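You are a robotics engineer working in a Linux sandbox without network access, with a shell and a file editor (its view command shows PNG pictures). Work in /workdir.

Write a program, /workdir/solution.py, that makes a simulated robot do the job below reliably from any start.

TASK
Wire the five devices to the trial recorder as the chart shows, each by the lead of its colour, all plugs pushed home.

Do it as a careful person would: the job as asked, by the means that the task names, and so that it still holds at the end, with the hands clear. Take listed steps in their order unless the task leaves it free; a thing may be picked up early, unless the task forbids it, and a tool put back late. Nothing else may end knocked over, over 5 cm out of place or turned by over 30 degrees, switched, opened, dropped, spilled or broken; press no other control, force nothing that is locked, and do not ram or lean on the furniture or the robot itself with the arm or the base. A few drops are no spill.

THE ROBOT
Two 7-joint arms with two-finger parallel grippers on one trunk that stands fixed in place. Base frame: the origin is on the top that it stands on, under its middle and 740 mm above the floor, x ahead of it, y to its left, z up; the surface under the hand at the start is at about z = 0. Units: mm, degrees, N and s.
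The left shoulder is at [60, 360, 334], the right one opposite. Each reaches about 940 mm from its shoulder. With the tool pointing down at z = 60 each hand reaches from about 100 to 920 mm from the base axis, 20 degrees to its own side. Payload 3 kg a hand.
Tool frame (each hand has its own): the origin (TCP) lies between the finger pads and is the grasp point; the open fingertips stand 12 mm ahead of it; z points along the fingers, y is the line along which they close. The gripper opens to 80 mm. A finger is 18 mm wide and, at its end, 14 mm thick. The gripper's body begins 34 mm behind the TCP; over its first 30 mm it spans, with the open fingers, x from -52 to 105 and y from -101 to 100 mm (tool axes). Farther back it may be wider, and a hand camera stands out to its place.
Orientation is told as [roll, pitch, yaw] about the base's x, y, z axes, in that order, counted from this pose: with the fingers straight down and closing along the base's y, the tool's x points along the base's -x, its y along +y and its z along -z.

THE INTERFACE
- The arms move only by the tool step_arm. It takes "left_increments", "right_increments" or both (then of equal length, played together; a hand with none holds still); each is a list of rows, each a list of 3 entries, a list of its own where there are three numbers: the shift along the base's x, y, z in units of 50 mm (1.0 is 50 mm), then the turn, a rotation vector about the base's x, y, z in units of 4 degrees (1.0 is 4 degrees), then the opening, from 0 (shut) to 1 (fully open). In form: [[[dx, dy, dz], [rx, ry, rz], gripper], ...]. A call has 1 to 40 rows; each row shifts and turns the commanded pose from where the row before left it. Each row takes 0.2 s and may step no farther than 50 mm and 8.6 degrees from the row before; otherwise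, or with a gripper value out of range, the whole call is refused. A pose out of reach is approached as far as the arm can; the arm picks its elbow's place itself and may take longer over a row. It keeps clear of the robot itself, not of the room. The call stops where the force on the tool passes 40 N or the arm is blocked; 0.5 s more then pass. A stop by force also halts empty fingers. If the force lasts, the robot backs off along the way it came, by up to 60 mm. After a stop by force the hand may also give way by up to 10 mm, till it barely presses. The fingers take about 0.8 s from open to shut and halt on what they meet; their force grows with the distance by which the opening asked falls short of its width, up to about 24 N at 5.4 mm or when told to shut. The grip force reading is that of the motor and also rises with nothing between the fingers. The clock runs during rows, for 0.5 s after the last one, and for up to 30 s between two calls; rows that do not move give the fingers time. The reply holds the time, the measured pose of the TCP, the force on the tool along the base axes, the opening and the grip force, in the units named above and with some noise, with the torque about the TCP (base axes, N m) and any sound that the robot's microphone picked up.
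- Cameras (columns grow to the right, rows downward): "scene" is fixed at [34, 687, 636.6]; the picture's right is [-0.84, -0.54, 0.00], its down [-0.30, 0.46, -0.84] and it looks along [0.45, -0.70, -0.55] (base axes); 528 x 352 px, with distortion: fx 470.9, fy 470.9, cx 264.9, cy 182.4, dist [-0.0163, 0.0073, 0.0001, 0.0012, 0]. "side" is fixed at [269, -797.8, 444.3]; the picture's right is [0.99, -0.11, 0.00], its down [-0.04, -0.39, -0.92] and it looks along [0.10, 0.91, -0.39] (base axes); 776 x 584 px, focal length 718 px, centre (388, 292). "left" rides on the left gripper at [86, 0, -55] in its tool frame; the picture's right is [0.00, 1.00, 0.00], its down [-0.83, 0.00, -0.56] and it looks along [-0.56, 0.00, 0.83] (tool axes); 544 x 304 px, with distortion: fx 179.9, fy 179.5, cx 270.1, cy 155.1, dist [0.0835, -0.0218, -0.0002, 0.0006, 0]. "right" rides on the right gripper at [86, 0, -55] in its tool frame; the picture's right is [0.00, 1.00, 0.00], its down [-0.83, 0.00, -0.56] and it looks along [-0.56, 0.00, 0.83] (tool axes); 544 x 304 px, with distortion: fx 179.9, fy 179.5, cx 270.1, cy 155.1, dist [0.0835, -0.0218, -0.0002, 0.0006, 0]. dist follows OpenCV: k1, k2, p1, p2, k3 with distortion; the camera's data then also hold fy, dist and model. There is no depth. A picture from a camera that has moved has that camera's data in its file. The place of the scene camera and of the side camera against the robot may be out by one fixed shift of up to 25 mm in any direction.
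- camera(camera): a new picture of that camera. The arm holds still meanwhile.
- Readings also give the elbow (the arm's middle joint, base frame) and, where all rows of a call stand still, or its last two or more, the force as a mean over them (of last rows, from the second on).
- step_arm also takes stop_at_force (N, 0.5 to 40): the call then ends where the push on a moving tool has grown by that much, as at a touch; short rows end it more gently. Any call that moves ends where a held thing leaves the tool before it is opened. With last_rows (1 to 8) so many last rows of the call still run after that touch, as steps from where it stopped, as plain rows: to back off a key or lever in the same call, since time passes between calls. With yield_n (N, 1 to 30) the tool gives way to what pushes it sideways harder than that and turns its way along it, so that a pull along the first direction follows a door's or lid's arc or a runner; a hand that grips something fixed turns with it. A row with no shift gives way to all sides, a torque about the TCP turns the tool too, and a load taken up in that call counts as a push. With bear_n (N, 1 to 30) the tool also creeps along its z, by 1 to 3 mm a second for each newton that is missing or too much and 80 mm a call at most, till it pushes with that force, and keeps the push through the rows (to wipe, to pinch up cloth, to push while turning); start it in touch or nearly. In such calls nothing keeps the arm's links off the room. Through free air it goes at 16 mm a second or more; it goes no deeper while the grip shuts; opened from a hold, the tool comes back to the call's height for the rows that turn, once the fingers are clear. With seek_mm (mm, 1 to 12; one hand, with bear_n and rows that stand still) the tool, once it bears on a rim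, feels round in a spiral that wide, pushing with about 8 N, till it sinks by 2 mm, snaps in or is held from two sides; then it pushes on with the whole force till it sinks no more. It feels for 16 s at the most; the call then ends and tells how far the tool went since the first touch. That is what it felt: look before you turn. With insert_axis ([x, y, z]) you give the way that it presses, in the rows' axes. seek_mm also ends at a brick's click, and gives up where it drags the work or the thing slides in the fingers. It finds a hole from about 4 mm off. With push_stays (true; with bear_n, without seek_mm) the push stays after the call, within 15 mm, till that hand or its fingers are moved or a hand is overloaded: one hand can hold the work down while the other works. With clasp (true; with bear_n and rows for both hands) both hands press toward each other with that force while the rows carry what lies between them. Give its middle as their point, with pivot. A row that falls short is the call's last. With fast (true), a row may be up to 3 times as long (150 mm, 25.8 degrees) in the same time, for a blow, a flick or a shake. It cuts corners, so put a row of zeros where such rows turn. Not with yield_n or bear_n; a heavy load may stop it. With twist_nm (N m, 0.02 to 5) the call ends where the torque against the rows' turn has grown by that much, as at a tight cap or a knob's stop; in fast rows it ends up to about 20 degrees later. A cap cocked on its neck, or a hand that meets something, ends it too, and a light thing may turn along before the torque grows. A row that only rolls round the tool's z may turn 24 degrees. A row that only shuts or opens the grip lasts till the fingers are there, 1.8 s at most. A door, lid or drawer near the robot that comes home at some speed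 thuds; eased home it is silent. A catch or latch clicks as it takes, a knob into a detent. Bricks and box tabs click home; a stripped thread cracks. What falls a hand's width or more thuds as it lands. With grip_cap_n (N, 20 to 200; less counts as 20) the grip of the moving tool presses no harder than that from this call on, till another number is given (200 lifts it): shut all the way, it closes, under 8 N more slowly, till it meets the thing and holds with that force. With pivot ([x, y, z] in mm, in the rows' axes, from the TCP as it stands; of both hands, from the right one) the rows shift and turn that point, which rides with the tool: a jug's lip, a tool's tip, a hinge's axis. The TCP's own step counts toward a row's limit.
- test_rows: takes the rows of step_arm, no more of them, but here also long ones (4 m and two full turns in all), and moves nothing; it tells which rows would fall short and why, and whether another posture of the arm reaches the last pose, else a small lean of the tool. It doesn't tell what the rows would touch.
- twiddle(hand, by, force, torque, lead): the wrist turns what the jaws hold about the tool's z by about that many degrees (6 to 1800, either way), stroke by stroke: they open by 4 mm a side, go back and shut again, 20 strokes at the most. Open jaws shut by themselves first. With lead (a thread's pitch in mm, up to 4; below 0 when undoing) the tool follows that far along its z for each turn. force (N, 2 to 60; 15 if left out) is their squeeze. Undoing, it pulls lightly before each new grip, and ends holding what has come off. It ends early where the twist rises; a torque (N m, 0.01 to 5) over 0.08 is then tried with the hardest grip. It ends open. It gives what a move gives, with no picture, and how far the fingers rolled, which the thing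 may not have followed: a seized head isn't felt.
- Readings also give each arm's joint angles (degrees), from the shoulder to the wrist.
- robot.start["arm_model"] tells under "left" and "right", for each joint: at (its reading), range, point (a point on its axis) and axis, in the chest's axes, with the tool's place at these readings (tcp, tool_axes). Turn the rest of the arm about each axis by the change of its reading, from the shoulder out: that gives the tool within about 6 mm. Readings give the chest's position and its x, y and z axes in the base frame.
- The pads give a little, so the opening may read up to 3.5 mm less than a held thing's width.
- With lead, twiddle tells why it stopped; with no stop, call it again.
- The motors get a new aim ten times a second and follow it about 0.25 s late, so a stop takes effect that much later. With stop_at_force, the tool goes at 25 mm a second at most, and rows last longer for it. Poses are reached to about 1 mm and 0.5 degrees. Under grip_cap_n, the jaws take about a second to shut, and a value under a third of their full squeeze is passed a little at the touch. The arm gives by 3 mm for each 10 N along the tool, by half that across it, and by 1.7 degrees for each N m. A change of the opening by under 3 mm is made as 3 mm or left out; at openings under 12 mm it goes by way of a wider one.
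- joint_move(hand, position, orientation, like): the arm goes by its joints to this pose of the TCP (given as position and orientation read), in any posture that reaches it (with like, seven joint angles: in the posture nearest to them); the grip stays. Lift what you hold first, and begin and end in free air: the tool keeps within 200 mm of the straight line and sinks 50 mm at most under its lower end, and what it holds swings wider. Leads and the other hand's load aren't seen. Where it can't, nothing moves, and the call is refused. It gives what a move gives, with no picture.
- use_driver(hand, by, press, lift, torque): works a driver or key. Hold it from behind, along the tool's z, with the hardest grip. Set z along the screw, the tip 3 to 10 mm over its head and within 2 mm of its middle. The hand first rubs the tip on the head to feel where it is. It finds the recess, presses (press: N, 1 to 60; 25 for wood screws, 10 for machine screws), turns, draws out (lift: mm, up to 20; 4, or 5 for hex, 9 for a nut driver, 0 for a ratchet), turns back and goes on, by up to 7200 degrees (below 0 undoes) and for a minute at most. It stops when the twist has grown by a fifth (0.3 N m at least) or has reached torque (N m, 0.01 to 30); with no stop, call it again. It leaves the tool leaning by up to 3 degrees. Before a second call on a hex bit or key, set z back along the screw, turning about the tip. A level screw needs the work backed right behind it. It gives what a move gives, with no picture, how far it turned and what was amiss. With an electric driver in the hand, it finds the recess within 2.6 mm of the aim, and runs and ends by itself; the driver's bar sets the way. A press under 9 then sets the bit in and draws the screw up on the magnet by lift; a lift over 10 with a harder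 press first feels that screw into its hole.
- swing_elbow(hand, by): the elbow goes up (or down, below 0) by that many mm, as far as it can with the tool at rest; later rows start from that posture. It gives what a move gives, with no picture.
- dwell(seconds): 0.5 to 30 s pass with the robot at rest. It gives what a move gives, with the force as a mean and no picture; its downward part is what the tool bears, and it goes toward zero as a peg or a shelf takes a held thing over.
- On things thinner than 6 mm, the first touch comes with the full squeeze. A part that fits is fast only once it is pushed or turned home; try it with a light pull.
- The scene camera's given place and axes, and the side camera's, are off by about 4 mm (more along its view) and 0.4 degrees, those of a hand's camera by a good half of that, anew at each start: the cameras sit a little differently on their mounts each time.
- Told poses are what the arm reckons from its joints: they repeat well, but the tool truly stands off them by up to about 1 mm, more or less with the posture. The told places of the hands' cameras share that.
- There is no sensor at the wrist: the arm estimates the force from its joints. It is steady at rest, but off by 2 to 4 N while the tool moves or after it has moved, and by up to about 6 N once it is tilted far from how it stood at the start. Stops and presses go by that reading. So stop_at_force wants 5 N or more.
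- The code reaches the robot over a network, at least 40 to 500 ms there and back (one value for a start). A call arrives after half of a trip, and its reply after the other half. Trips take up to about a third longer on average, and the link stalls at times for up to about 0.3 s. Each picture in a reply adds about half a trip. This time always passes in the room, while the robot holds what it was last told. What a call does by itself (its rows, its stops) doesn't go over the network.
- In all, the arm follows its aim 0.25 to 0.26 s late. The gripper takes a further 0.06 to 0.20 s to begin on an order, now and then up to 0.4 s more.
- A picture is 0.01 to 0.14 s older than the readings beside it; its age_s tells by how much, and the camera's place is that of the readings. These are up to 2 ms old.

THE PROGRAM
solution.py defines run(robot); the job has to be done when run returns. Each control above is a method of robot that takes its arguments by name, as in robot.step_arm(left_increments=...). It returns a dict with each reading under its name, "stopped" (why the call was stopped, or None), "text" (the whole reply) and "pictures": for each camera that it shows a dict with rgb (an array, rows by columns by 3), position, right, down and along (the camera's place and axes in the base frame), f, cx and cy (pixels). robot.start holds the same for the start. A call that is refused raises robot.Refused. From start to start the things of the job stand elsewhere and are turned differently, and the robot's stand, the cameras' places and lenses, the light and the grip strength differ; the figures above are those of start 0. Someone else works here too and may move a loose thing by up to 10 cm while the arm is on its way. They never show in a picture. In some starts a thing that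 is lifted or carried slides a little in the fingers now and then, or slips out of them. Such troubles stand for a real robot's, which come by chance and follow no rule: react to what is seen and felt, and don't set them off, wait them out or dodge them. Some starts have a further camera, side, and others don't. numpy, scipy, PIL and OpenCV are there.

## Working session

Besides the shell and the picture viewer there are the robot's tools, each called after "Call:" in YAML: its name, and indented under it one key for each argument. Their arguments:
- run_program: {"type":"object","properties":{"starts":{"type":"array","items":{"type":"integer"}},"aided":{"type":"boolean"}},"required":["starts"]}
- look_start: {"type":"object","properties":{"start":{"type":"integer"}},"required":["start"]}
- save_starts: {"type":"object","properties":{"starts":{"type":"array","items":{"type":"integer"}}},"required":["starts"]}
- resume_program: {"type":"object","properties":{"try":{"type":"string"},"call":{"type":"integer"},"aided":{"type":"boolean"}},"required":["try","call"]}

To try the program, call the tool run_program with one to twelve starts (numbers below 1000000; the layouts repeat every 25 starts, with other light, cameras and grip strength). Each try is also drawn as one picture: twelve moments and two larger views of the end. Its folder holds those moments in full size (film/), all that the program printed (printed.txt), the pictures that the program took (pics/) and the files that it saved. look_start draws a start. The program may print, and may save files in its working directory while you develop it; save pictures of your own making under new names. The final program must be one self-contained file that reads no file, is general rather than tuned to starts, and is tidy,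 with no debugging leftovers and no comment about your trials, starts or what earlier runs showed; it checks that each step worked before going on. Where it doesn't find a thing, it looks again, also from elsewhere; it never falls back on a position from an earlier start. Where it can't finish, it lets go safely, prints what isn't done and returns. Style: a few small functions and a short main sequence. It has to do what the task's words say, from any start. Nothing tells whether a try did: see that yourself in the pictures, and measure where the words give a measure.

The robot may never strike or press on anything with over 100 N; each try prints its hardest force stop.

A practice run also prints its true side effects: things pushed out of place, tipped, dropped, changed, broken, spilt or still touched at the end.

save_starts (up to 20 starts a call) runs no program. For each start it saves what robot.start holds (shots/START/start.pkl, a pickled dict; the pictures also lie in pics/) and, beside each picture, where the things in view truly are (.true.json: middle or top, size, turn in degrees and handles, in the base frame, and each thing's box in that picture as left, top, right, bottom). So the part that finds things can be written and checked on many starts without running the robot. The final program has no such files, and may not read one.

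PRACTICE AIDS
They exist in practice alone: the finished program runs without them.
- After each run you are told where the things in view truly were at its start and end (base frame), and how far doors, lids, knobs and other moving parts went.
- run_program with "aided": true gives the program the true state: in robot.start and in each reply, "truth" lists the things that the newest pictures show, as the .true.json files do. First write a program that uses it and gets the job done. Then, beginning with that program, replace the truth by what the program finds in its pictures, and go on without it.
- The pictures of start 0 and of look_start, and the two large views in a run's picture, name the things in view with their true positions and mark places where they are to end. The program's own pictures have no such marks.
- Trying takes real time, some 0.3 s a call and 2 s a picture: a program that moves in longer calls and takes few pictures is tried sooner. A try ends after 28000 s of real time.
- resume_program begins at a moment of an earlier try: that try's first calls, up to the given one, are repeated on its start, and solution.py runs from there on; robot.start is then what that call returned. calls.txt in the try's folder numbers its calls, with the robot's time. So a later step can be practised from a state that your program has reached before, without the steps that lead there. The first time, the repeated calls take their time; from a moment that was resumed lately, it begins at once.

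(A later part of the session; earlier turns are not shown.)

```bash
cd /workdir; tail -qn2 runs/048_*/printed.txt | tr '\n' ' '; python sm.py '048_*' | sed -E 's/views[0-9] found[0-9]+ //; s/ PdMIC PdCAM PdHEA PrHEA PrMIC PrCAM PrSCR PrSTO PdSTO PdSCR/ ALL/' | cut -c1-170
```

```text
cycles 24 calls 464 real 2149 cycles 18 calls 389 real 1873 cycles 14 calls 348 real 1551 cycles 20 calls 421 real 1951 cycles 16 calls 391 real 1794 Not done: the black plug is not home in the recorder's SCREEN socket. cycles 38 calls 616 real 2905 cycles 22 calls 424 real 1944 cycles 15 calls 356 real 1625 Not done: the black plug is not home in the device's SCREEN socket. cycles 22 calls 449 real 2014 Not done: the black plug is not home in the device's SCREEN socket. cycles 27 calls 436 real 2204 Not done: the black plug is not home in the device's SCREEN socket. cycles 88 calls 1489 real 5871 cycles 38 calls 594 real 2796 == runs/048_start131
p8 h0/0 l ora (431,12) y-23 s0 l10 h16 c0 ~aside w16.3 !force(440,88,20) lay(442,88)
  ok: devCAM recCAM devHEAT recHEAT p23:red(318,-210)>(414,-192) recSCREEN devSTOP
p32 h6/6 r bla (440,-174) y-36 s0 l6 h104 c261 ~devSCREEN back102 w2.6 NOTAKE
p35 h6/6 r bla (410,-122) y-8 s-28 l10 h16 c600 devSCREEN w20.5 !force(439,-287,89) NOTIN !force(440,-287,89) lay(422,-88)
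  ok: devSCREEN*
p41 h7/7 l gre (321,35) y-5 s0 l6 h64 c30 ~recMIC w2.9 lay(322,4)
p44 h6/7 PrCAM
  ok: devMIC recMIC
p52 h9/9 l red (501,-349) y-47 s0 l6 h124 c272 ~recSTOP back127 NOTAKE
p54 h9/9 l red (497,-354) y-41 s0 l6 h194 c88 ~recSTOP back130 w2.8 !force(292,-281,16) !force(289,-277,36) NOTAKE
p56 h9/9 r red (455,-328) y-47 s0 l6 h74 c139 ~recSTOP back101 !force(415,-285,18) NOTAKE
p59 h9/9 r red (448,-329) y-48 s0 l6 h84 c193 ~recSTOP back103 w3.1 !force(402,-273,16) NOTAKE
p62 h8/9 PdSCR
p64 h9/9 r red (443,-332) y-50 s28 l10 h16 c787 recSTOP POP w13.9 ok
  ok: devSCREEN
p70 h10/10 ALL
p72 h10/10
== runs/048_start136
  ok: p8:red(436,-249)>(422,-296) recSCREEN devSCREEN p17:ora(411,113)>(374,112)
p20 h2/2 r red (459,-210) y-13 s0 l10 h21 c0 recSTOP back29 w13.6 ok
  ok: devSTOP p26:blu(454,350)>(430,444) p29:ora(427,68)>(422,64) recMIC devMIC* devHEAT recHEAT recCAM
p47 h9/9 l blu (431,360) y62 s0 l6 h94 c227 ~devCAM back70 w3.0 !force(395,287,15) NOTAKE
p50 h9/9 l blu (437,353) y59 s-25 l6 h64 c255 ~devCAM w3.0 !force(380,275,17) lay(430,276)
  ok: devCAM
p56 h10/10 ALL
p58 h10/10
== runs/048_start138
  ok: p8:blu(370,141)>(302,108) recMIC devMIC devHEAT recHEAT devCAM
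p26 h5/5 r blu (318,95) y-21 s0 l10 h26 c0 recCAM back20 w16.1 ok
  ok: p29:bla(381,-216)>(422,-160) recSTOP devSTOP devSCREEN recSCREEN
p44 h10/10 ALL
p46 h10/10
== runs/048_start139
  ok: p8:blu(425,295)>(434,240) p11:blu(400,336)>(422,392) p14:blu(434,243)>(442,252) recMIC devMIC
p23 h2/2 r bla (380,-88) y26 s0 l6 h64 c34 ~aside back26 w2.9 lay(358,16)
  ok: devHEAT recHEAT p32:bla(432,-129)>(422,-60) p35:bla(430,-60)>(422,-20) recSTOP devSTOP devSCREEN recSCREEN recCAM
p53 h9/9 l blu (431,308) y61 s0 l6 h94 c238 ~devCAM back69 w3.2 !force(392,234,16) NOTAKE
p56 h9/9 l blu (437,300) y57 s-25 l6 h64 c242 ~devCAM w3.2 lay(422,220)
  ok: devCAM*
p62 h10/10 ALL
p64 h10/10
== runs/048_start141
p8 h0/0 r bla (483,-199) y-25 s0 l6 h64 c0 ~aside w2.4 lay(422,-160)
  ok: recSTOP devSTOP p17:gre(410,70)>(314,116) devHEAT recHEAT recSCREEN devSCREEN recCAM
p35 h7/7 l blu (418,203) y39 s0 l22 h26 c0 devCAM w16.1 NOSNAP
p38 h7/8 SNAP PdCAM
p40 h8/8 r gre (323,102) y-4 s0 l6 h74 c0 ~recMIC back91 w2.6 NOTAKE
  ok: devMIC recMIC
p49 h10/10 ALL
p51 h10/10
== runs/048_start143
  ok: p8:red(400,-258)>(454,-236) recSCREEN devSCREEN p17:gre(402,201)>(410,220) p20:gre(400,152)>(410,148) devHEAT recHEAT recCAM p32:blu(445,310)>(422,304)~ devCAM recM
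p41 h7/7 r gre (413,220) y18 s0 l6 h84 c109 ~devMIC back96 w2.9 NOTAKE
  ok: devMIC devSTOP
p50 h9/9 r red (460,-311) y-29 s0 l6 h164 c178 ~recSTOP back130 w3.2 !force(357,-205,18) NOTAKE
p52 h9/9 r red (451,-309) y-38 s12 l10 h26 c603 recSTOP back53 w13.9 POP ok POP
  ok: devSCREEN
p58 h9/9 l bla (461,-29) y44 s0 l6 h134 c0 ~recSCREEN back130 w3.2 NOTAKE
p60 h9/9 r bla (357,-93) y76 s-28 l10 h16 c0 recSCREEN w20.3 NOTIN !force(347,-55,124) lay(358,-56)
p63 h9/9 r bla (381,-41) y17 s0 l10 h16 c0 recSCREEN w22.4 NOTAKE
p66 h9/9 r bla (380,-41) y20 s0 l10 h16 c0 recSCREEN w22.8 NOTAKE
p69 h9/9 r bla (380,-41) y22 s0 l10 h16 c0 recSCREEN w22.8 NOTAKE
p72 h9/9 r bla (380,-40) y22 s0 l10 h16 c0 recSCREEN w22.8 NOTAKE
p75 h9/9 r bla (380,-40) y22 s0 l10 h16 c0 recSCREEN w23.0 NOTAKE
p78 h9/9 r bla (380,-40) y24 s0 l10 h16 c0 recSCREEN w23.0 NOTAKE
p81 h9/9 r bla (380,-40) y23 s0 l10 h16 c0 recSCREEN w23.0 NOTAKE
p84 h9/9 r bla (381,-41) y23 s0 l10 h16 c0 recSCREEN w23.0 NOTAKE
p87 h9/9 r bla (380,-41) y23 s0 l6 h104 c0 ~recSCREEN back105 w2.9 !force(293,-173,18) NOTAKE NORISE(304.7,-173.4,145.9)
p90 h9/9 r bla (348,-37) y78 s-28 l10 h16 c13 recSCREEN w22.2 NOTAKE
p93 h9/9 r bla (352,-39) y60 s0 l10 h16 c0 recSCREEN w22.8 NOTAKE
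p96 h9/9 r bla (353,-39) y61 s0 l10 h16 c0 recSCREEN w22.8 NOTAKE
p99 h9/9 r bla (354,-38) y60 s0 l10 h16 c0 recSCREEN w22.8 NOTAKE
p102 h9/9 r bla (354,-38) y60 s0 l10 h16 c0 recSCREEN w23.0 NOTAKE
p105 h9/9 l bla (355,-38) y61 s-12 l10 h16 c0 recSCREEN w23.0 NOTAKE
p108 h9/9 l bla (355,-39) y57 s0 l10 h16 c0 recSCREEN w23.0 NOTAKE
p111 h9/9 l bla (356,-38) y59 s-25 l6 h94 c0 ~recSCREEN back85 w2.7 NOTAKE
p114 h9/9 PdMIC PdCAM PdHEA PrHEA PrMIC PrCAM PrSTO PdSTO PdSCR
p120 h9/9 views6 found9
== runs/048_start147
  ok: p8:blu(474,324)>(422,220) recMIC devMIC devHEAT recHEAT p23:red(403,-255)>(422,-344) recSCREEN devSCREEN recSTOP devSTOP
p38 h8/8 l blu (457,369) y18 s0 l6 h64 c26 ~devCAM back52 w2.8 lay(422,436)
p41 h8/8 l blu (421,437) y17 s0 l22 h26 c0 devCAM NOTAKE
p44 h8/8 l blu (421,437) y16 s0 l22 h26 c0 devCAM NOTAKE
p47 h8/8 l blu (421,437) y16 s0 l6 h54 c0 ~devCAM w2.4 lay(422,468)
p50 h8/8 l blu (420,472) y26 s0 l22 h26 c1 devCAM NOTAKE
p53 h8/8 l blu (420,472) y26 s0 l22 h26 c2 devCAM NOTAKE
p56 h8/8 l blu (420,471) y26 s0 l22 h26 c0 devCAM NOTAKE
p59 h8/8 l blu (422,224) y-41 s0 l10 h26 c0 recCAM back28 w16.0 ok
  ok: p62:blu(420,296)>(434,252)~* devCAM
p68 h10/10 ALL
p70 h10/10
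== runs/048_start149
  ok: p8:red(321,-204)>(266,-188) recSCREEN devSCREEN p17:gre(394,162)>(410,148) devHEAT recHEAT recCAM devCAM recMIC
p35 h7/7 l gre (399,223) y33 s0 l6 h134 c14 ~devMIC back100 w2.9 NOTAKE
  ok: devMIC recSTOP devSTOP
p46 h10/10 ALL
p48 h10/10
== runs/048_start156
  ok: p8:ora(429,12)>(438,88) devCAM recCAM devHEAT
p20 h3/3 r ora (412,-30) y-27 s0 l10 h16 c0 recHEAT w16.5 ok
p25 h4/4 r bla (362,-105) y24 s0 l10 h16 c0 recSCREEN w20.4 ok
p30 h5/5 l red (343,-197) y-77 s0 l10 h16 c0 ~aside w13.9 lay(414,-204)
p35 h5/5 r bla (489,-148) y-1 s0 l6 h54 c0 ~devSCREEN back46 w3.1 lay(422,-136)
  ok: devSCREEN
p43 h6/6 r red (388,-261) y-49 s0 l10 h16 c600 recSTOP w13.9 POP NOSNAP
p48 h5/6 PrSTO
p50 h6/6 r bla (507,-201) y-85 s0 l6 h144 c0 ~aside back70 w0.0 NOTAKE
p54 h6/6 l red (308,-221) y-115 s0 l16 h21 c0 devSTOP w13.8 ok
p59 h7/7 AIMFAIL r gre (313,55) yaw-13 hold54
p66 h7/7 AIMFAIL r gre (313,55) yaw-14 hold54
p73 h7/7 l gre (313,57) y-14 s0 l6 h74 c0 ~devMIC back83 w3.1 NOTAKE
  ok: recMIC devMIC
p84 h9/9 r bla (502,-201) y-56 s0 l6 h194 c172 ~devSCREEN back130 w0.0 NOTAKE
p86 h9/9 r bla (503,-201) y-58 s0 l6 h194 c117 ~devSCREEN back129 !force(405,-72,17) w0.0 NOTAKE
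p88 h9/9 PdMIC PdCAM PdHEA PrHEA PrMIC PrCAM PrSCR SNAP PrSTO PdSTO
p90 h9/9
== runs/048_start168
  ok: p8:red(399,-258)>(454,-236) recSCREEN devSCREEN p17:gre(402,201)>(410,220) p20:gre(400,153)>(414,148) devHEAT recHEAT recCAM p32:blu(445,311)>(422,308)~ devCAM recM
p41 h7/7 r gre (414,221) y18 s0 l6 h84 c86 ~devMIC back97 w3.1 NOTAKE
  ok: devMIC devSTOP
p50 h9/9 r red (449,-308) y-35 s12 l10 h21 c604 recSTOP back50 w13.9 POP ok
p53 h9/9 PdMIC PdCAM PdHEA PrHEA PrMIC PrCAM PrSCR PrSTO PdSTO
p55 h9/9 AIMFAIL r bla (491,-259) yaw36 hold16
p58 h9/9 r bla (490,-261) y14 s0 l27 h26 c52 devSCREEN NOTAKE
p61 h9/9 AIMFAIL r bla (491,-258) yaw31 hold16
p64 h9/9 AIMFAIL r bla (491,-258) yaw36 hold16
p67 h9/9 AIMFAIL r bla (491,-258) yaw36 hold16
p72 h9/9 AIMFAIL r bla (491,-259) yaw33 hold16
p75 h9/9 AIMFAIL r bla (491,-259) yaw33 hold16
p80 h9/9 AIMFAIL r bla (491,-259) yaw32 hold16
p83 h9/9 AIMFAIL r bla (492,-259) yaw31 hold16
p86 h9/9 AIMFAIL r bla (492,-259) yaw34 hold16
p91 h9/9
== runs/048_start181
  ok: p8:ora(429,13)>(438,92) devCAM recCAM devHEAT
p20 h3/3 l ora (410,-31) y-26 s0 l10 h16 c0 recHEAT w16.3 ok
p27 h4/4 l red (316,-210) y-10 s0 l10 h11 c106 ~aside w13.8 !force(421,-204,16) lay(418,-204)
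  ok: recSCREEN
p33 h5/5 r bla (446,-159) y-10 s0 l10 h16 c0 devSCREEN back10 w20.2 ok
p36 h6/6 r red (415,-253) y-31 s0 l10 h16 c265 recSTOP w13.8 NOSNAP
  ok: devSTOP
p42 h7/7 r red (497,-87) y35 s-25 l6 h64 c0 ~recSTOP back58 w2.6 lay(422,-116)
p46 h7/7 l red (373,-84) y97 s0 l6 h124 c0 ~recSTOP back130 w2.6 NOTAKE POP !force(354,-22,163) NORISE(354.1,-22.2,163.9) !force(351,-24,173)
p48 h4/6 PrCAM PdSTO
p50 h6/6 r red (385,-62) y53 s0 l10 h16 c419 recSTOP back43 w13.8 NOTIN lay(402,-92)
p54 h6/6 r red (395,-88) y-167 s180 l6 h54 c10 ~recSTOP w5.1 lay(430,-80)
p58 h5/6 PdSTO
p60 h6/6 r red (372,-63) y74 s0 l10 h21 c193 recSTOP back46 w13.8 NOTIN !force(371,-4,19) lay(378,-4)
p63 h6/6 r red (380,-4) y36 s0 l10 h16 c0 recSTOP back17 w13.8 ok
p66 h6/7 PdSTO
p68 h7/7 r bla (481,-199) y10 s0 l6 h54 c456 ~devSCREEN back53 w0.0 NOTAKE
p71 h7/7 r bla (481,-223) y-9 s0 l6 h54 c138 ~devSCREEN back55 w2.9 lay(418,-252)
p74 h6/7 PrSCR
p80 h7/7 r bla (394,-272) y-52 s0 l10 h16 c0 devSCREEN w11.5 w0.0 TIP lay(386,-304)
p88 h7/7 r bla (390,-297) y-69 s0 l10 h16 c0 devSCREEN w11.5 TIP lay(394,-364)
p96 h7/7 r bla (379,-319) y-71 s0 l10 h16 c0 devSCREEN w11.5 w0.0 TIP lay(374,-260)
p104 h7/7 r bla (376,-273) y-76 s0 l10 h16 c0 devSCREEN w11.5 TIP lay(374,-220)
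p110 h7/7 r bla (379,-252) y-71 s0 l16 h26 c0 devSCREEN w11.5 TIP lay(374,-196)
p116 h7/7 r bla (376,-232) y-75 s0 l10 h16 c0 devSCREEN w11.5 TIP lay(390,-328)
p122 h7/7 r bla (378,-304) y-73 s0 l10 h16 c0 devSCREEN w11.5 TIP lay(410,-372)
p130 h7/7 r bla (377,-312) y-70 s0 l10 h16 c0 devSCREEN w11.5 TIP lay(390,-400)
p138 h7/7 r bla (375,-330) y-68 s0 l10 h16 c0 devSCREEN w11.5 w0.0 TIP lay(382,-284)
p146 h7/7 r bla (362,-285) y-77 s0 l10 h16 c0 devSCREEN w11.5 w0.0 TIP lay(390,-340)
p154 h7/7 r bla (375,-330) y-72 s0 l10 h16 c0 devSCREEN w11.5 TIP lay(386,-424)
p162 h7/7 r bla (376,-405) y-78 s0 l10 h16 c0 devSCREEN w21.1 NOTAKE
p165 h7/7 r bla (376,-405) y-77 s0 l10 h16 c0 devSCREEN w11.5 TIP lay(378,-460)
p169 h7/7 r bla (371,-417) y-82 s0 l10 h16 c0 devSCREEN w22.7 NOTAKE
p172 h7/7 r bla (371,-416) y-82 s0 l10 h16 c0 devSCREEN w22.4 NOTAKE
p175 h7/7 AIMFAIL l gre (313,56) yaw-15 hold64
p180 h7/7 r bla (370,-417) y-82 s0 l10 h16 c0 devSCREEN w22.7 NOTAKE
p183 h7/7 l gre (319,38) y-3 s0 l6 h64 c2 ~recMIC w2.6 lay(322,4)
  ok: devMIC recMIC
p192 h9/9 r bla (363,-414) y-86 s0 l6 h54 c0 ~devSCREEN w2.9 lay(434,-376)
p195 h9/9 r bla (422,-405) y-41 s0 l10 h21 c0 devSCREEN w11.5 TIP lay(426,-324)
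p199 h9/9 r bla (402,-372) y-81 s0 l10 h16 c0 devSCREEN w11.5 TIP lay(414,-416)
p203 h9/9 r bla (368,-409) y-77 s0 l6 h54 c0 ~devSCREEN w2.6 POP lay(410,-468)
p206 h8/8 r bla (400,-477) y-28 s0 l10 h16 c0 devSCREEN w11.5 !force(387,-445,32) w0.0 TIP lay(374,-468)
p210 h8/8 r bla (371,-471) y-39 s0 l10 h16 c0 devSCREEN w11.5 w0.0 TIP lay(374,-468)
p214 h8/8 r bla (369,-472) y-42 s0 l10 h16 c0 devSCREEN w11.5 w0.0 TIP lay(426,-468)
p218 h8/8 r bla (402,-475) y-46 s0 l10 h16 c0 devSCREEN w11.5 w0.0 TIP lay(382,-432)
p222 h8/8 PdMIC PdCAM PdHEA PrHEA PrMIC PrCAM !force(451,-93,41) !force(464,-97,41) w8.6 POP THUD !force(431,-95,67) lay(422,-164) PULLOUT PrSTOFALSE PdSTO
p224 h7/7 AIMFAIL r red (449,-146) yaw17 hold16
p229 h7/7 AIMFAIL r red (448,-146) yaw16 hold16
p234 h7/7 AIMFAIL r red (448,-145) yaw17 hold16
p239 h7/7 AIMFAIL r red (449,-146) yaw16 hold16
p244 h7/7 r red (454,-145) y20 s0 l10 h16 c0 recSTOP back37 w14.1 NOTIN lay(402,-168)
  ok: p249:bla(418,-109)>(418,-60) recSTOP
p255 h8/9 PrSCR
p257 h8/8 r bla (394,-401) y-57 s0 l10 h16 c0 devSCREEN w11.5 TIP lay(434,-436)
p261 h8/8 r bla (384,-436) y-59 s0 l10 h16 c0 devSCREEN w11.5 TIP lay(370,-468)
p265 h8/8 r bla (372,-451) y-71 s0 l10 h16 c0 devSCREEN w11.5 w0.0 TIP lay(378,-396)
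p269 h8/8 r bla (378,-408) y-64 s0 l10 h16 c0 devSCREEN w11.5 w0.0 TIP lay(406,-468)
p273 h8/8 r bla (379,-450) y-69 s0 l10 h16 c0 devSCREEN w11.5 TIP lay(342,-468)
p277 h8/8 r bla (343,-443) y-74 s0 l10 h16 c0 devSCREEN NOTAKE
p280 h8/8 r bla (343,-443) y-73 s0 l10 h16 c0 devSCREEN NOTAKE
p283 h8/8 r bla (344,-443) y-73 s0 l10 h16 c0 devSCREEN NOTAKE
p286 h8/8 r bla (344,-443) y-74 s0 l10 h16 c0 devSCREEN NOTAKE
p289 h8/8 r bla (343,-441) y-73 s0 l6 h54 c0 ~devSCREEN w2.6 lay(430,-404)
p292 h8/8 r bla (428,-410) y-16 s0 l10 h16 c0 devSCREEN w11.5 TIP lay(418,-292)
p296 h8/8 r bla (419,-300) y2 s0 l10 h16 c0 devSCREEN w11.5 TIP lay(378,-236)
p300 h8/8 r bla (376,-242) y11 s0 l10 h16 c0 devSCREEN w11.5 TIP lay(346,-168)
p304 h8/8 r bla (344,-178) y16 s0 l10 h16 c0 devSCREEN w11.5 TIP lay(342,-120)
p308 h8/8 r bla (313,-163) y-7 s0 l10 h16 c0 devSCREEN w11.5 TIP lay(318,-136)
p312 h8/8 r bla (312,-143) y-4 s0 l10 h16 c0 devSCREEN w11.5 TIP lay(342,-80)
p316 h8/8 r bla (297,-111) y-29 s0 l10 h16 c0 devSCREEN w11.5 w0.0 TIP lay(294,-100)
p320 h8/8 r bla (288,-104) y-26 s0 l10 h16 c0 devSCREEN w11.5 TIP lay(354,-140)
p324 h8/8 r bla (346,-146) y-5 s0 l10 h16 c0 devSCREEN w11.5 !force(339,-196,17) TIP lay(342,-196)
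p328 h8/8 l bla (340,-203) y-4 s0 l16 h16 c0 devSCREEN w11.5 TIP lay(318,-168)
p332 h8/8 l bla (315,-177) y-4 s0 l16 h16 c0 devSCREEN w11.5 TIP lay(310,-68)
p336 h8/8 r bla (281,-88) y-29 s0 l10 h16 c0 devSCREEN w11.5 w0.0 TIP lay(358,-68)
p340 h8/8 r bla (252,-94) y-57 s12 l10 h16 c0 devSCREEN w11.5 w0.0 TIP lay(246,-80)
p344 h8/8 r bla (235,-88) y-51 s0 l10 h16 c0 devSCREEN w11.5 w0.0 TIP lay(278,-128)
p348 h8/8 l bla (237,-141) y-53 s0 l16 h16 c0 devSCREEN w11.5 w0.0 TIP lay(250,-108)
p352 h8/8 r bla (242,-113) y-51 s0 l10 h16 c13 devSCREEN w11.5 w0.0 TIP lay(278,-68)
p356 h8/8 r bla (192,-67) y116 s0 l10 h16 c0 devSCREEN w11.5 w0.0 TIP lay(190,-68) NORISE(174.3,-90.3,173.6)
p360 h8/8 r bla (501,-75) y75 s0 l6 h164 c0 ~recSCREEN back130 w0.0 NOTAKE
p366 h8/8 views6 found9
== runs/048_start193
  ok: p8:red(399,-257)>(454,-236) recSCREEN
p14 h1/1 r bla (458,-192) y9 s0 l10 h16 c0 devSCREEN back8 w20.4 ok
  ok: p17:gre(401,201)>(410,220) p20:gre(400,153)>(402,148) devHEAT recHEAT
p29 h4/4 l blu (481,312) y23 s-12 l27 h21 c1 recCAM NOTAKE
  ok: recMIC
p35 h5/5 l gre (411,217) y20 s0 l6 h64 c4 ~devMIC w2.7 !force(373,243,16) lay(422,244)
p38 h5/5 l blu (479,321) y19 s0 l6 h64 c25 ~aside w2.7 lay(490,304)
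  ok: devMIC* devSTOP
p47 h7/7 r red (471,-299) y-25 s180 l6 h164 c378 ~recSTOP back130 !force(369,-204,21) NOTAKE
p50 h7/7 r red (471,-299) y-25 s25 l6 h54 c777 ~recSTOP back50 w4.4 POP lay(426,-228)
p53 h6/6 r bla (451,-257) y-19 s0 l10 h16 c641 devSCREEN w25.8 NOTAKE
p56 h6/6 r bla (451,-261) y-20 s0 l10 h16 c638 devSCREEN w26.2 NOTAKE
  ok: recSTOP* recCAM
p65 h8/8 l blu (468,354) y66 s-50 l6 h94 c11 ~devCAM back70 w3.1 NOTAKE
  ok: devCAM
p71 h9/9 r bla (456,-251) y-59 s25 l6 h134 c414 ~devSCREEN back110 w0.0 NOTAKE
p74 h9/9 r bla (469,-247) y-53 s0 l6 h144 c157 ~devSCREEN back130 w3.4 !force(394,-137,14) NOTAKE
p76 h9/9 r bla (472,-241) y-51 s0 l6 h124 c600 ~devSCREEN back130 w3.4 !force(407,-150,15) NOTAKE
p78 h9/9 r bla (473,-239) y-50 s0 l6 h124 c144 ~devSCREEN back130 w3.1 !force(407,-148,14) NOTAKE
p80 h9/9 r bla (473,-238) y-50 s0 l6 h134 c3 ~devSCREEN back130 !force(401,-144,13) w2.7 !force(399,-141,14) NOTAKE
p82 h9/9 r bla (475,-235) y-48 s0 l6 h134 c8 ~devSCREEN back130 w3.1 !force(399,-141,14) NOTAKE
p84 h9/9 r bla (477,-233) y-45 s0 l6 h134 c0 ~devSCREEN back130 w3.4 !force(398,-141,14) NOTAKE
p86 h9/9 r bla (479,-231) y-43 s0 l6 h134 c4 ~devSCREEN back130 w3.1 !force(398,-141,14) NOTAKE
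p88 h9/9 r bla (480,-230) y-42 s0 l6 h134 c9 ~devSCREEN back130 w2.7 !force(397,-142,13) NOTAKE
p90 h9/9 r bla (480,-228) y-40 s0 l6 h174 c164 ~devSCREEN back130 w0.0 NOTAKE
p93 h9/9 r bla (479,-225) y-38 s-25 l6 h134 c103 ~devSCREEN back130 w3.4 !force(395,-137,14) NOTAKE
p96 h9/9 r bla (479,-234) y-39 s25 l6 h134 c200 ~devSCREEN back130 w3.4 !force(400,-142,14) NOTAKE
p98 h9/9 r bla (475,-233) y-44 s25 l6 h114 c701 ~devSCREEN back116 w3.4 !force(417,-151,15) NOTAKE
p101 h9/9 r bla (476,-228) y-45 s25 l6 h84 c600 ~devSCREEN back100 w3.1 !force(359,-101,92) NOTAKE
  ok: devSCREEN
p107 h10/10 ALL
p109 h10/10
```

```bash
cd /workdir && ls && wc -l p1.py p2.py p3.py dev.py && cat p2.py
```

```text
base.py
cal1.py
cal2.py
cal3.py
callat.py
cam.py
course.py
course2.py
dev.py
dv.py
e1.py
ed.py
exp.py
fk.py
ins.py
kin.py
lay.py
lays.py
mk.sh
mkres.sh
mont.py
old
old17
old39
p1.py
p2.py
p3.py
pics
prog.py
res.py
rp.py
runs
shots
show.py
sm.py
solution.py
start0
t0.py
t1.py
t2.py
t3.py
t4.py
t5.py
t6.py
t7.py
t8.py
t9.py
ta.py
tb.py
tc.py
top.py
v
views.pkl
x.py
xs.py
z.py
  327 p1.py
  455 p2.py
  283 p3.py
   73 dev.py
 1138 total


# ---------------------------------------------------------------- moving

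class Hand:
    """One arm with its gripper and its camera."""

    def __init__(self, robot, side):
        self.robot, self.side, self.sign = robot, side, 1 if side == "left" else -1
        self.reply, self.opening, self.camera, self.heard = robot.start, 80.0, CAMERA_AT, ""

    def read(self, name):
        return np.array(self.reply[f"{self.side}_{name}"], float)

    @property
    def at(self):
        return self.read("position")

    @property
    def pose(self):
        return Pose(self.at, Rotation.from_euler("xyz", self.read("orientation"), degrees=True).as_matrix() @ DOWN)

    def play(self, steps, **options):
        """Runs these (shift, turn) steps and tells whether nothing stopped them."""
        rows = [[(shift / 50).tolist(), (turn / 4).tolist(), self.opening / 80] for shift, turn in steps]
        for first in range(0, len(rows), 40):
            self.reply = self.robot.step_arm(**{f"{self.side}_increments": rows[first:first + 40]}, **options)
            self.heard += self.reply.get("heard", "")
            if self.reply["stopped"]:
                return False
        return True

    def go(self, *poses, step=45, **options):
        steps = []
        for start, end in zip((self.pose, *poses), poses):
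            shift, turn = end.at - start.at, Rotation.from_matrix(end.axes @ start.axes.T).as_rotvec(degrees=True)
            count = int(max(np.linalg.norm(shift) / step, np.linalg.norm(turn) / 8)) + 1
            steps += [(shift / count, turn / count)] * count + [STILL]
        return self.play(steps + [STILL], **options)

    def shift(self, by):
        return self.go(self.pose.moved(by))

    def set_opening(self, opening):
        self.opening = float(opening)
        self.play([STILL] * 3)

    def place(self, picture, pose):
        return View(picture, pose.at + pose.axes @ self.camera, CAMERA_AXES @ pose.axes.T)

    def shoot(self):
        return self.robot.camera(camera=self.side)["pictures"][self.side], self.pose

    def look(self):
        return self.place(*self.shoot())

    def unfold(self, pose):
        """Goes by the joints to the posture most like the arm's first one.  The hand swings wide on the way."""
        angles = Rotation.from_matrix(pose.axes @ DOWN).as_euler("xyz", degrees=True)
        with suppress(self.robot.Refused):
            self.reply = self.robot.joint_move(hand=self.side, position=[*pose.at[:2].tolist(), 400],
                                               orientation=angles.tolist(), like=self.robot.start[f"{self.side}_joint angles"])
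            self.reply = self.robot.swing_elbow(hand=self.side, by=100)
        self.go(pose)

    def rise(self, x, y, z=280, lean=-20):
        """Goes to a place over the hand's own side of the table and tells whether it got there."""
        pose = Pose(np.array([x, self.sign * y, z], float), attitude(0, lean))
        if self.go(pose) and z > ALL_CLEAR:
            if self.at[2] < ALL_CLEAR:      # an arm that is folded up has to reach out first
                self.go(Pose(np.r_[400, self.at[1:]], self.pose.axes), pose)
            if self.at[2] < ALL_CLEAR:      # a wrist that has turned over rises only leaning ahead
                for _ in range(3):
                    self.go(Pose(self.at, attitude(0, 35)))
                    self.go(Pose(np.r_[self.at[:2], 400], attitude(0, 35)))
            if self.at[2] > ALL_CLEAR and abs(self.read("joint angles")[[2, 4]]).max() > 55:
                self.unfold(pose)
        return np.linalg.norm(self.at - pose.at) < 20

    def strain(self, pose):
        """A cost for poses too near the shoulder, too far from it, or with the wrist turned too far.
        The wrist turns farther inward than outward."""
        arm = pose.at - 207 * pose.axes[:, 2] - [60, 360 * self.sign, 334]
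        near = 315 - np.hypot(arm[..., 0], arm[..., 1])
        cost = 2 * np.maximum(0, near) + 5 * np.maximum(0, near - 20) + 0.05 * abs(arm[..., 1])
        cost += 20 * np.maximum(0, np.linalg.norm(arm, axis=-1) - 750)
        return cost + 8 * np.maximum(0, abs(pose.yaw - bearing(arm.T).T + 40 * self.sign) - 150)


def hand_points(opening):
    """Points all over the gripper, in the tool's axes."""
    side = opening / 2
    finger = np.r_[sheet([-9, 0, 9], [side, side + 14], [12, 0, -12]).reshape(-1, 3),
                   sheet([-9, 9], side + 30, [-14, -22]).reshape(-1, 3)]
    return np.r_[finger, finger * [1, -1, 1], GRIPPER_BODY]


GRIPPER_BODY = np.concatenate([sheet(*axes).reshape(-1, 3) for axes in (
    ([-25, 25], np.linspace(-102, 102, 11), [-34, -64, -94]), ([-52, -38], [-20, 0, 20], [-34, -52, -70, -88, -104]),
    ([70, 105], [-25, 25], [-50, -80]), ([-45, 45], [-45, 0, 45], [-130, -180]))])


def clearance(points, boxes):
    """The least distance of these points from boxes given by middle, axes and half size."""
    middles, axes, halves = boxes
    inside = np.einsum("bij,pbj->pbi", axes, points[:, None] - middles)
    return (abs(inside) - halves).max(2).min()


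# ---------------------------------------------------------------- the state of the job

def sockets_for(colour):
    return [socket for socket in SOCKETS if CHART[socket.label] == colour]


def on_table(chart, points):
    """The values of a map of the table under these points."""
    cells = (points[..., :2] - TABLE[0, 0, :2]) / 2
    return map_coordinates(chart, np.moveaxis(cells, -1, 0), order=1)


def cells(points):
    """The places of these points in a map of the table, as OpenCV draws them."""
    return ((points[:, 1::-1] - TABLE[0, 0, 1::-1]) / 2).round().astype(np.int32)


def course(row, colour):
    """A map of the distance from the line on which a lead will lie once both of its plugs are in;
    it is negative between that line and the row."""
    a, b = (socket.along for socket in sockets_for(colour))
    half = abs(a - b) / 2
    depth = 60 + np.sqrt(155 ** 2 - (half - 28) ** 2)
    line = np.array([[0, half], [-60, half], [-depth, 28], [-depth, -28], [-60, -half], [0, -half]])
    line, blank = [cells(line + row[:2] + [0, (a + b) / 2])], np.ones(TABLE.shape[:2], np.uint8)
    distance = 2 * cv2.distanceTransform(cv2.polylines(blank.copy(), line, False, 0), cv2.DIST_L2, 5)
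    return np.where(cv2.fillPoly(blank, line, 0), distance, -distance)


class Bench:
    """The row of sockets, which of them hold a plug, and the plugs that still lie loose."""

    def __init__(self, row):
        self.row, self.filled, self.loose, self.views, self.cords = row, [], [], [], {}
        self.courses = {colour: course(row, colour) for colour in KIND}
        self.order = ()     # the order in which the remaining leads are meant to be done
        self.home = {}      # for each plug that snapped in: how far out it looked just after
        self.tried = []     # the grasps that have not led to a plug in a socket
        self.laid = []      # the colour and the spot of each plug that was laid down again

    def mouth(self, socket):
        return self.row + [0, socket.along, SOCKET_HEIGHT]

    def seat(self, socket):
        return self.mouth(socket) - [BODY / 2, 0, 0]

    def free(self, colour):
        return [socket for socket in sockets_for(colour) if socket not in self.filled]

    def others(self, plug):
        return [other for other in self.loose if other.colour != plug.colour or np.linalg.norm(other.at - plug.at) > 12]

    def obstacles(self, plug):
        boxes = [(box.mean(0) + self.row, np.eye(3), np.ptp(box, axis=0) / 2) for box in FITTINGS]
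        boxes += [(self.mouth(s) - [22, 0, 0], np.eye(3), [22, 10, 8]) for s in self.filled]
        boxes += [(other.at, turned(other.yaw), np.array([BODY, *KIND[other.colour][:2]]) / 2) for other in self.others(plug)]
        return [np.array(part) for part in zip(*boxes)]

    def visible(self, view):
        """The pixels in which a loose plug could show."""
        hidden = view.cover([corners(*box) for box in FITTINGS[:4] + self.row])
        for socket in self.filled:
            hidden |= view.cover(solids(CHART[socket.label], self.seat(socket), 0)[:2], 2)
        hidden[FINGER_ROW:] = True
        return ~hidden

    def standing_out(self, view, socket):
        """How far the socket's plug stands out of it, or None if there is no plug in it."""
        colour, seat = CHART[socket.label], self.seat(socket)
        outs = np.arange(-5, KIND[colour].tip + 14, 0.5)
        draw = comparison(view, True, colour, seat - [KIND[colour].tip / 2, 0, 0])
        fits = [agreement(*draw(seat - [out, 0, 0], 0)) for out in outs]
        out = outs[np.argmax(fits)]
        return out if max(fits) > 0.55 and out < KIND[colour].tip + 3 else None

    def check_sockets(self, views):
        """Notes which sockets hold a plug, and strikes off the plugs that are no longer home."""
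        outs = {s: self.standing_out(min(views, key=lambda v: np.linalg.norm(v.at - self.seat(s))), s) for s in SOCKETS}
        self.filled = [socket for socket in SOCKETS if outs[socket] is not None]
        first = {s: outs[s] if out is None else out for s, out in self.home.items() if s in self.filled}
        self.home = {s: out for s, out in first.items() if outs[s] <= min(out + 1.5, 4.5)}

    def find_loose(self, views):
        self.loose = []
        for colour in KIND:
            seen = [plug for view in views if self.free(colour) for plug in find_plugs(view, self.visible(view), colour)]
            apart = []
            for plug in sorted(seen, key=lambda p: np.linalg.norm(p.view.at - p.at) / 500 - p.fit):
                if all(np.linalg.norm(plug.at - p.at) > (12 if plug.view is p.view else 17) for p in apart):
                    apart.append(plug)
            self.loose += apart[:len(self.free(colour))]
        self.views = views
        self.map_cords(views)

    def map_cords(self, views):
        """For each lead, a map of where its cord lies or hangs, as far as all these views agree."""
        heights = np.arange(3, 34, 3)
        votes = {colour: np.full((len(heights), *TABLE.shape[:2]), np.nan, np.float32) for colour in KIND}
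        for view in views:
            visible, close = self.visible(view), view.close
            grow = 5 if close else 2
            plugs = view.cover([solid for plug in self.loose for solid in solids(*plug[:3])], grow)
            places = [view.project(TABLE + height * UP).astype(np.float32) for height in heights]
            for colour, mask in view.masks.items():
                seen = 2 * cv2.medianBlur(mask, 5) - 0.7 if close else mask * (2.5 if colour == "black" else 6) - 0.3
                seen = cv2.dilate(seen.clip(0, 1), np.ones((3, 3) if close else (2, 2)))
                own = view.cover([solid for plug in self.loose if plug.colour == colour for solid in solids(*plug[:3])], grow)
                seen[~visible | own | plugs & (colour == "black")] = np.nan
                beneath = np.where(plugs & (seen < 0.5), np.nan, seen)
                for layer, uv, height in zip(votes[colour], places, heights):
                    vote = cv2.remap(beneath if height < 5 else seen, uv, None, cv2.INTER_NEAREST, borderValue=np.nan)
                    np.fmin(layer, np.where(view.oblique & (vote > 0.5), np.nan, vote), out=layer)
        self.cords = {colour: np.nan_to_num(layers[:1 if len(self.free(colour)) == 2 else None]).max(0)
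                      for colour, layers in votes.items()}

    def clutter(self, plug):
        """A map of what there is on the table besides this plug and the cord that is seen to lead to it."""
        traced = np.array([plug.at] + [at for at, _, _ in trace_cord(plug)])
        own = cv2.polylines(self.cords[plug.colour].copy(), [cells(traced)], False, 0, 10)
        chart = np.max([own] + [cord for colour, cord in self.cords.items() if colour != plug.colour], 0)
        seated = [(CHART[socket.label], self.seat(socket), 0) for socket in self.filled]
        for other in self.others(plug) + seated:
            for solid in solids(*other[:3]):
                cv2.fillConvexPoly(chart, cv2.convexHull(cells(solid)), 1)
        return chart

    def overdrawn(self, colour, points, spare):
        """By how much a lead with one plug in would be too short to reach these points with this much to spare."""
        reaches = [np.linalg.norm(points - self.mouth(s), axis=-1) for s in sockets_for(colour) if s in self.filled]
        return np.maximum(0, sum(reaches) + spare - LEAD)

    def shuts_in(self, socket, plug):
        """Whether a plug in this socket would keep the fingers from this loose one."""
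        return plug.at[0] > self.row[0] - 80 and abs(plug.at[1] - self.mouth(socket)[1]) < 38


# ---------------------------------------------------------------- choosing a grasp

def pinch(between, yaw, lean):
    """The pose whose fingers close on this point with their tips just off the table."""
    height = 12 * np.cos(np.radians(lean)) + 9 * np.sin(np.radians(lean)) + min(1.5, between[2] / 4)
    axes = attitude(yaw, lean)
    return Pose(between + axes[:, 2] * (height - between[2]) / axes[2, 2], axes)


def lane(bench, pose, height=75):
    """The pose raised and drawn back to where the hand can move along the row and turn."""
    x = bench.row[0] - np.interp(abs(pose.yaw), [0, 70, 100, 180], [66, 136, 136, 200])
    return Pose(np.array([min(pose.at[0], x), pose.at[1], height]), pose.axes)


def aloft(bench, pose):
    """The pose high over the lane, leaning back where there is room so that the arm needn't fold up."""
    at = lane(bench, pose, 135).at
    lean = max(-20, (at[0] - bench.row[0] + 66) / 3)
    return Pose(at, attitude(pose.yaw, lean if abs(pose.yaw) < 100 else -lean))


def handles(plug, cord):
    """Where a plug can be held: the point, the heading and width there, the distance from the
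    body's front, and the hand's turns against that heading and its leans that will do."""
    for hold in (11, 16, 21, 26):
        skews = (0, -12, 12, -28, 28, 180) if hold == 16 else (0, -12, 12)
        yield plug.at - (hold - BODY / 2) * heading(plug.yaw), plug.yaw, KIND[plug.colour].width, hold, skews, (10, 16, 22, 27)
    for at, yaw, hold in cord:
        yield at, yaw, CORD, hold, (0, -25, 25, -50, 50, 180), (6,)


def crossings(chart, plug, cord):
    """The distances from the body's front at which something else crosses a plug or its cord."""
    kind, found = KIND[plug.colour], []
    straight = [(plug.at - (d - BODY / 2) * heading(plug.yaw), plug.yaw, d) for d in np.arange(-kind.tip - 2, 50, 3)]
    for at, yaw, distance in straight + [(at + d * heading(yaw), yaw, hold - d) for at, yaw, hold in cord for d in (3, 0, -3)]:
        half = kind.width / 2 if 0 <= distance <= BODY else CORD
        patch = on_table(chart, at + sheet(np.arange(-4, 5), [-half - 5, -half / 2, 0, half / 2, half + 5], 0) @ turned(yaw))
        if max(patch[4, 1:4].max(), patch[:, [0, 4]].max(0).min()) > 0.5:
            found.append(distance)
    return np.array(found, float)


def way_out(bench, chart, plug, crossed, between, along, width, hold):
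    """The shift that draws a plug, held here, out from under what crosses it, and a cost for what
    might catch on the way and for drawing the lead taut."""
    last = crossed[crossed < hold].max(initial=-np.inf)
    back = np.clip(last + KIND[plug.colour].tip + 10, 70 * (hold > SHORT_HOLD), 130)
    swept = sheet(-np.linspace(12, 12 + back, 40), np.linspace(-1, 1, 9) * (width / 2 + 12), 0) @ turned(along) + between
    cost = 1500 * any(abs(crossed - hold) < 11) + 300 * (last > BODY + 3) + 0.5 * back
    end = between - back * heading(along)
    if end[0] > max(between[0], bench.row[0] - 90):
        return np.zeros(3), cost + (np.inf if hold > SHORT_HOLD else 1000)
    cost += 20 * bench.overdrawn(plug.colour, end, hold)
    return end - between, cost + 700 * (back > 0) * on_table(chart, swept).max()


def crowding(chart, pose, opening):
    """A cost for cords under the fingers, and a higher one for a cord that they would take in between them."""
    def strip(across):
        return on_table(chart, sheet(np.linspace(-12, 12, 13), np.r_[across, -across], 10) @ pose.axes.T + pose.at)

    under, between = strip(opening / 2 + np.arange(15)).mean(), strip(np.linspace(0, opening / 2, 16)).max(1).mean()
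    return 300 * np.tanh(under / 0.15) + 600 * np.clip(3 * between - 0.3, 0, 1)


def grasps(bench, plug, hands):
    """All ways to take this plug that keep the hand clear of everything rigid, each with a cost."""
    boxes, chart, cord = bench.obstacles(plug), bench.clutter(plug), trace_cord(plug)
    crossed = crossings(chart, plug, cord)
    maybe_two = sum(other.colour == plug.colour for other in bench.loose) < len(bench.free(plug.colour))
    failed = [old for old in bench.tried if np.linalg.norm(old.plug.at - plug.at) < 12]
    for between, along, width, hold, skews, leans in handles(plug, cord):
        back, risk = way_out(bench, chart, plug, crossed, between, along, width, hold)
        for skew, lean, spare in product(skews, leans, (6, 13)):
            yaw, slant = wrap(along + skew), abs(np.sin(np.radians(skew)))
            pose, opening = pinch(between, yaw, lean), max(13, width + spare + 34 * slant)
            points = hand_points(opening) @ pose.axes.T + pose.at
            above = points + 20 * UP
            room = clearance(np.r_[points, above, above + (lane(bench, pose).at - pose.at - 20 * UP) / 2], boxes)
            if room < 2 or abs(yaw) > (100 if skew == 180 else 170) or risk == np.inf:
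                continue
            cost = risk + crowding(chart, pose, opening) * (2 if width == CORD else 1)
            cost += 250 * slant + 12 * max(0, 7 - room) + 2 * lean + 2 * abs(hold - 16) - 3 * spare
            cost += max(0, abs(yaw) - 45) + 200 * (skew == 180) + 400 * (maybe_two and width != CORD)
            cost += sum(200 * (old.width == width) + 100 * (abs(old.hold - hold) < 12) for old in failed)
            for hand in hands:
                strain = max(hand.strain(pose), hand.strain(pose.moved(back)))
                yield Grasp(cost + strain, hand, plug, pose, skew, lean, hold, width, opening, back, None, False)


def on_edge(grasp):
    """Whether the plug is held standing on its narrow side."""
    return CORD < grasp.width < KIND[grasp.plug.colour].width


def seated_pose(bench, grasp, socket):
    """Where the hand stands when the plug that it took is home in this socket."""
    rise = grasp.pose.at[2] - KIND[grasp.plug.colour].height / 2
    back = grasp.hold + rise * np.tan(np.radians(grasp.lean))
    return Pose(bench.mouth(socket) + [-back, 0, rise], attitude(0, grasp.lean))


def cheapest(options):
    return min(options, default=None, key=lambda option: option.cost)


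def best_grasp(bench, ways, socket):
    """The best of these ways for a plug that is meant for this socket or, without one, is only in the way."""
    moves = sum(old.plug.colour == way.plug.colour and not old.direct for old in bench.tried for way in ways[:1])
    options = [way._replace(cost=way.cost + 500 + 100 * moves, socket=socket) for way in ways]
    for way in ways:
        if socket and way.skew != 180 and way.width != CORD and way.lean >= socket.lean and way.hold >= socket.hold:
            cost = way.cost + way.hand.strain(lane(bench, seated_pose(bench, way, socket)))
            options.append(way._replace(cost=cost, socket=socket, direct=True))
    return cheapest(options)


# ---------------------------------------------------------------- choosing the next plug

def along_plug(colour, at, yaw):
    """Points along a lying plug, from behind its sleeve to the middle of its tip."""
    return at[..., None, :] + np.linspace(-34, (BODY + KIND[colour].tip) / 2, 8)[:, None] * heading(yaw)


def end_cost(bench, plug, socket):
    """A cost for dragging the lead's other plug along, or for crossing over it."""
    for other in bench.others(plug):
        if other.colour == plug.colour:
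            side, goal = np.sign(plug.at[1] - other.at[1]), bench.mouth(socket)[1]
            crossed = socket != max(sockets_for(plug.colour), key=lambda s: side * s.along)
            over = np.clip(45 - side * (goal - other.at[1]), 0, 100)
            return 900 * crossed + 5 * over + 0.6 * abs(goal - plug.at[1]) + 400 * bench.shuts_in(socket, other)
    return 0


def destination(bench, plug):
    return min(bench.free(plug.colour), key=lambda socket: end_cost(bench, plug, socket))


def burial(bench, colour, points, socket):
    """How surely the finished lead of this colour would cover a plug along these points (0 to 1).
    One that it only cuts off from its socket counts in part."""
    distance, goal = on_table(bench.courses[colour], points), on_table(bench.courses[colour], bench.seat(socket)[None])
    return np.maximum(np.clip((34 - abs(distance).min(-1)) / 18, 0, 1), 0.4 * (distance.max(-1) < 0) * (goal[0] > 0))


def harm(bench, colour, plug):
    shut_in = any(bench.shuts_in(socket, plug) for socket in bench.free(colour))
    return max(shut_in, burial(bench, colour, along_plug(*plug[:3]), destination(bench, plug)))


def lead_orders(bench):
    """For each lead, the cost of the best order that starts with it, and that order."""
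    colours, best = [colour for colour in KIND if bench.free(colour)], {}
    harms = {(a, b): sum(harm(bench, a, plug) for plug in bench.loose if plug.colour == b) for a, b in permutations(colours, 2)}
    for order in permutations(colours):
        cost = 300 * sum(harms[pair] for pair in combinations(order, 2)) + 1500 * len(bench.free(order[0]))
        cost += 100 * sum(old.plug.colour == order[0] for old in bench.tried)
        best[order[0]] = min(best.get(order[0], (np.inf,)), (cost, order))
    return best


def in_the_way(bench, grasp, plug):
    if plug.colour == grasp.plug.colour:
        return plug is not grasp.plug and bench.shuts_in(grasp.socket, plug)
    return harm(bench, grasp.plug.colour, plug) > 0.55


def free_spot(bench, hands, grasp):
    """A bare place near the plug that no earlier lead will cover, from which a hand can bring it to its socket."""
    plug, spots, clutter = grasp.plug, TABLE[::2, ::2], bench.clutter(grasp.plug)
    socket = grasp.socket or destination(bench, plug)
    start, leaning = plug.at + grasp.back + 80 * on_edge(grasp) * heading(plug.yaw), attitude(0, max(10, socket.lean))
    lying, path = along_plug(plug.colour, spots, 0), np.linspace(start, spots, 40, axis=2)
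    distance = np.linalg.norm(spots - start, axis=2)
    cost = distance + (distance / 14) ** 2 + 0.2 * abs(spots[..., 1] - bench.mouth(socket)[1])
    cost += 0.7 * np.maximum(0, start[0] - spots[..., 0]) + 8 * np.maximum(0, spots[..., 0] - bench.row[0] + 88 + 45 * on_edge(grasp))
    cost += 20 * np.maximum(0, abs(spots[..., 1] - bench.row[1]) - 470)
    cost += 2500 * on_table(cv2.GaussianBlur(clutter, (0, 0), 8), lying[:, :, 2:]).max(2)
    cost += 300 * on_table(cv2.dilate(clutter, np.ones((3, 3))), path[:, :, 4:]).max(2)
    cost += grasp.hand.strain(Pose(spots - [grasp.hold - BODY / 2, 0, 0], attitude(0, grasp.lean)))
    cost += np.min([hand.strain(Pose(spots, leaning)) + hand.strain(Pose(bench.seat(socket), leaning)) for hand in hands], 0)
    cost += sum(150 * np.exp(-((spots - old) ** 2).sum(2) / 800) for colour, old in bench.laid if colour == plug.colour)
    for weight, colour in zip((600, 150, 150, 150), takewhile(lambda c: c != plug.colour, bench.order)):
        cost += weight * burial(bench, colour, lying, socket)
    cost += 5 * bench.overdrawn(plug.colour, spots, 100)
    for other in bench.others(plug):
        if other.colour == plug.colour:
            cost += 200 * ((spots[..., 1] > other.at[1]) != (plug.at[1] > other.at[1]))
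    return spots[np.unravel_index(cost.argmin(), cost.shape)]


def choose(bench, hands):
    """The next grasp: on the plug whose turn it is, or first on one that its lead would bury."""
    orders, options = lead_orders(bench), []
    ways = [list(grasps(bench, plug, hands)) for plug in bench.loose]
    for plug, found in zip(bench.loose, ways):
        for socket in bench.free(plug.colour) if found else ():
            grasp = best_grasp(bench, found, socket)
            options.append(grasp._replace(cost=grasp.cost + orders[plug.colour][0] + end_cost(bench, plug, socket)))
    if not options:
        return None
    grasp = cheapest(options)
    bench.order = orders[grasp.plug.colour][1]
    rescues = [best_grasp(bench, found, None) for plug, found in zip(bench.loose, ways)
               if found and grasp.direct and in_the_way(bench, grasp, plug)]
    return cheapest([rescue for rescue in rescues if rescue.cost < 1300 and not in_the_way(
        bench, grasp, rescue.plug._replace(at=free_spot(bench, hands, rescue), yaw=0))]) or grasp
```

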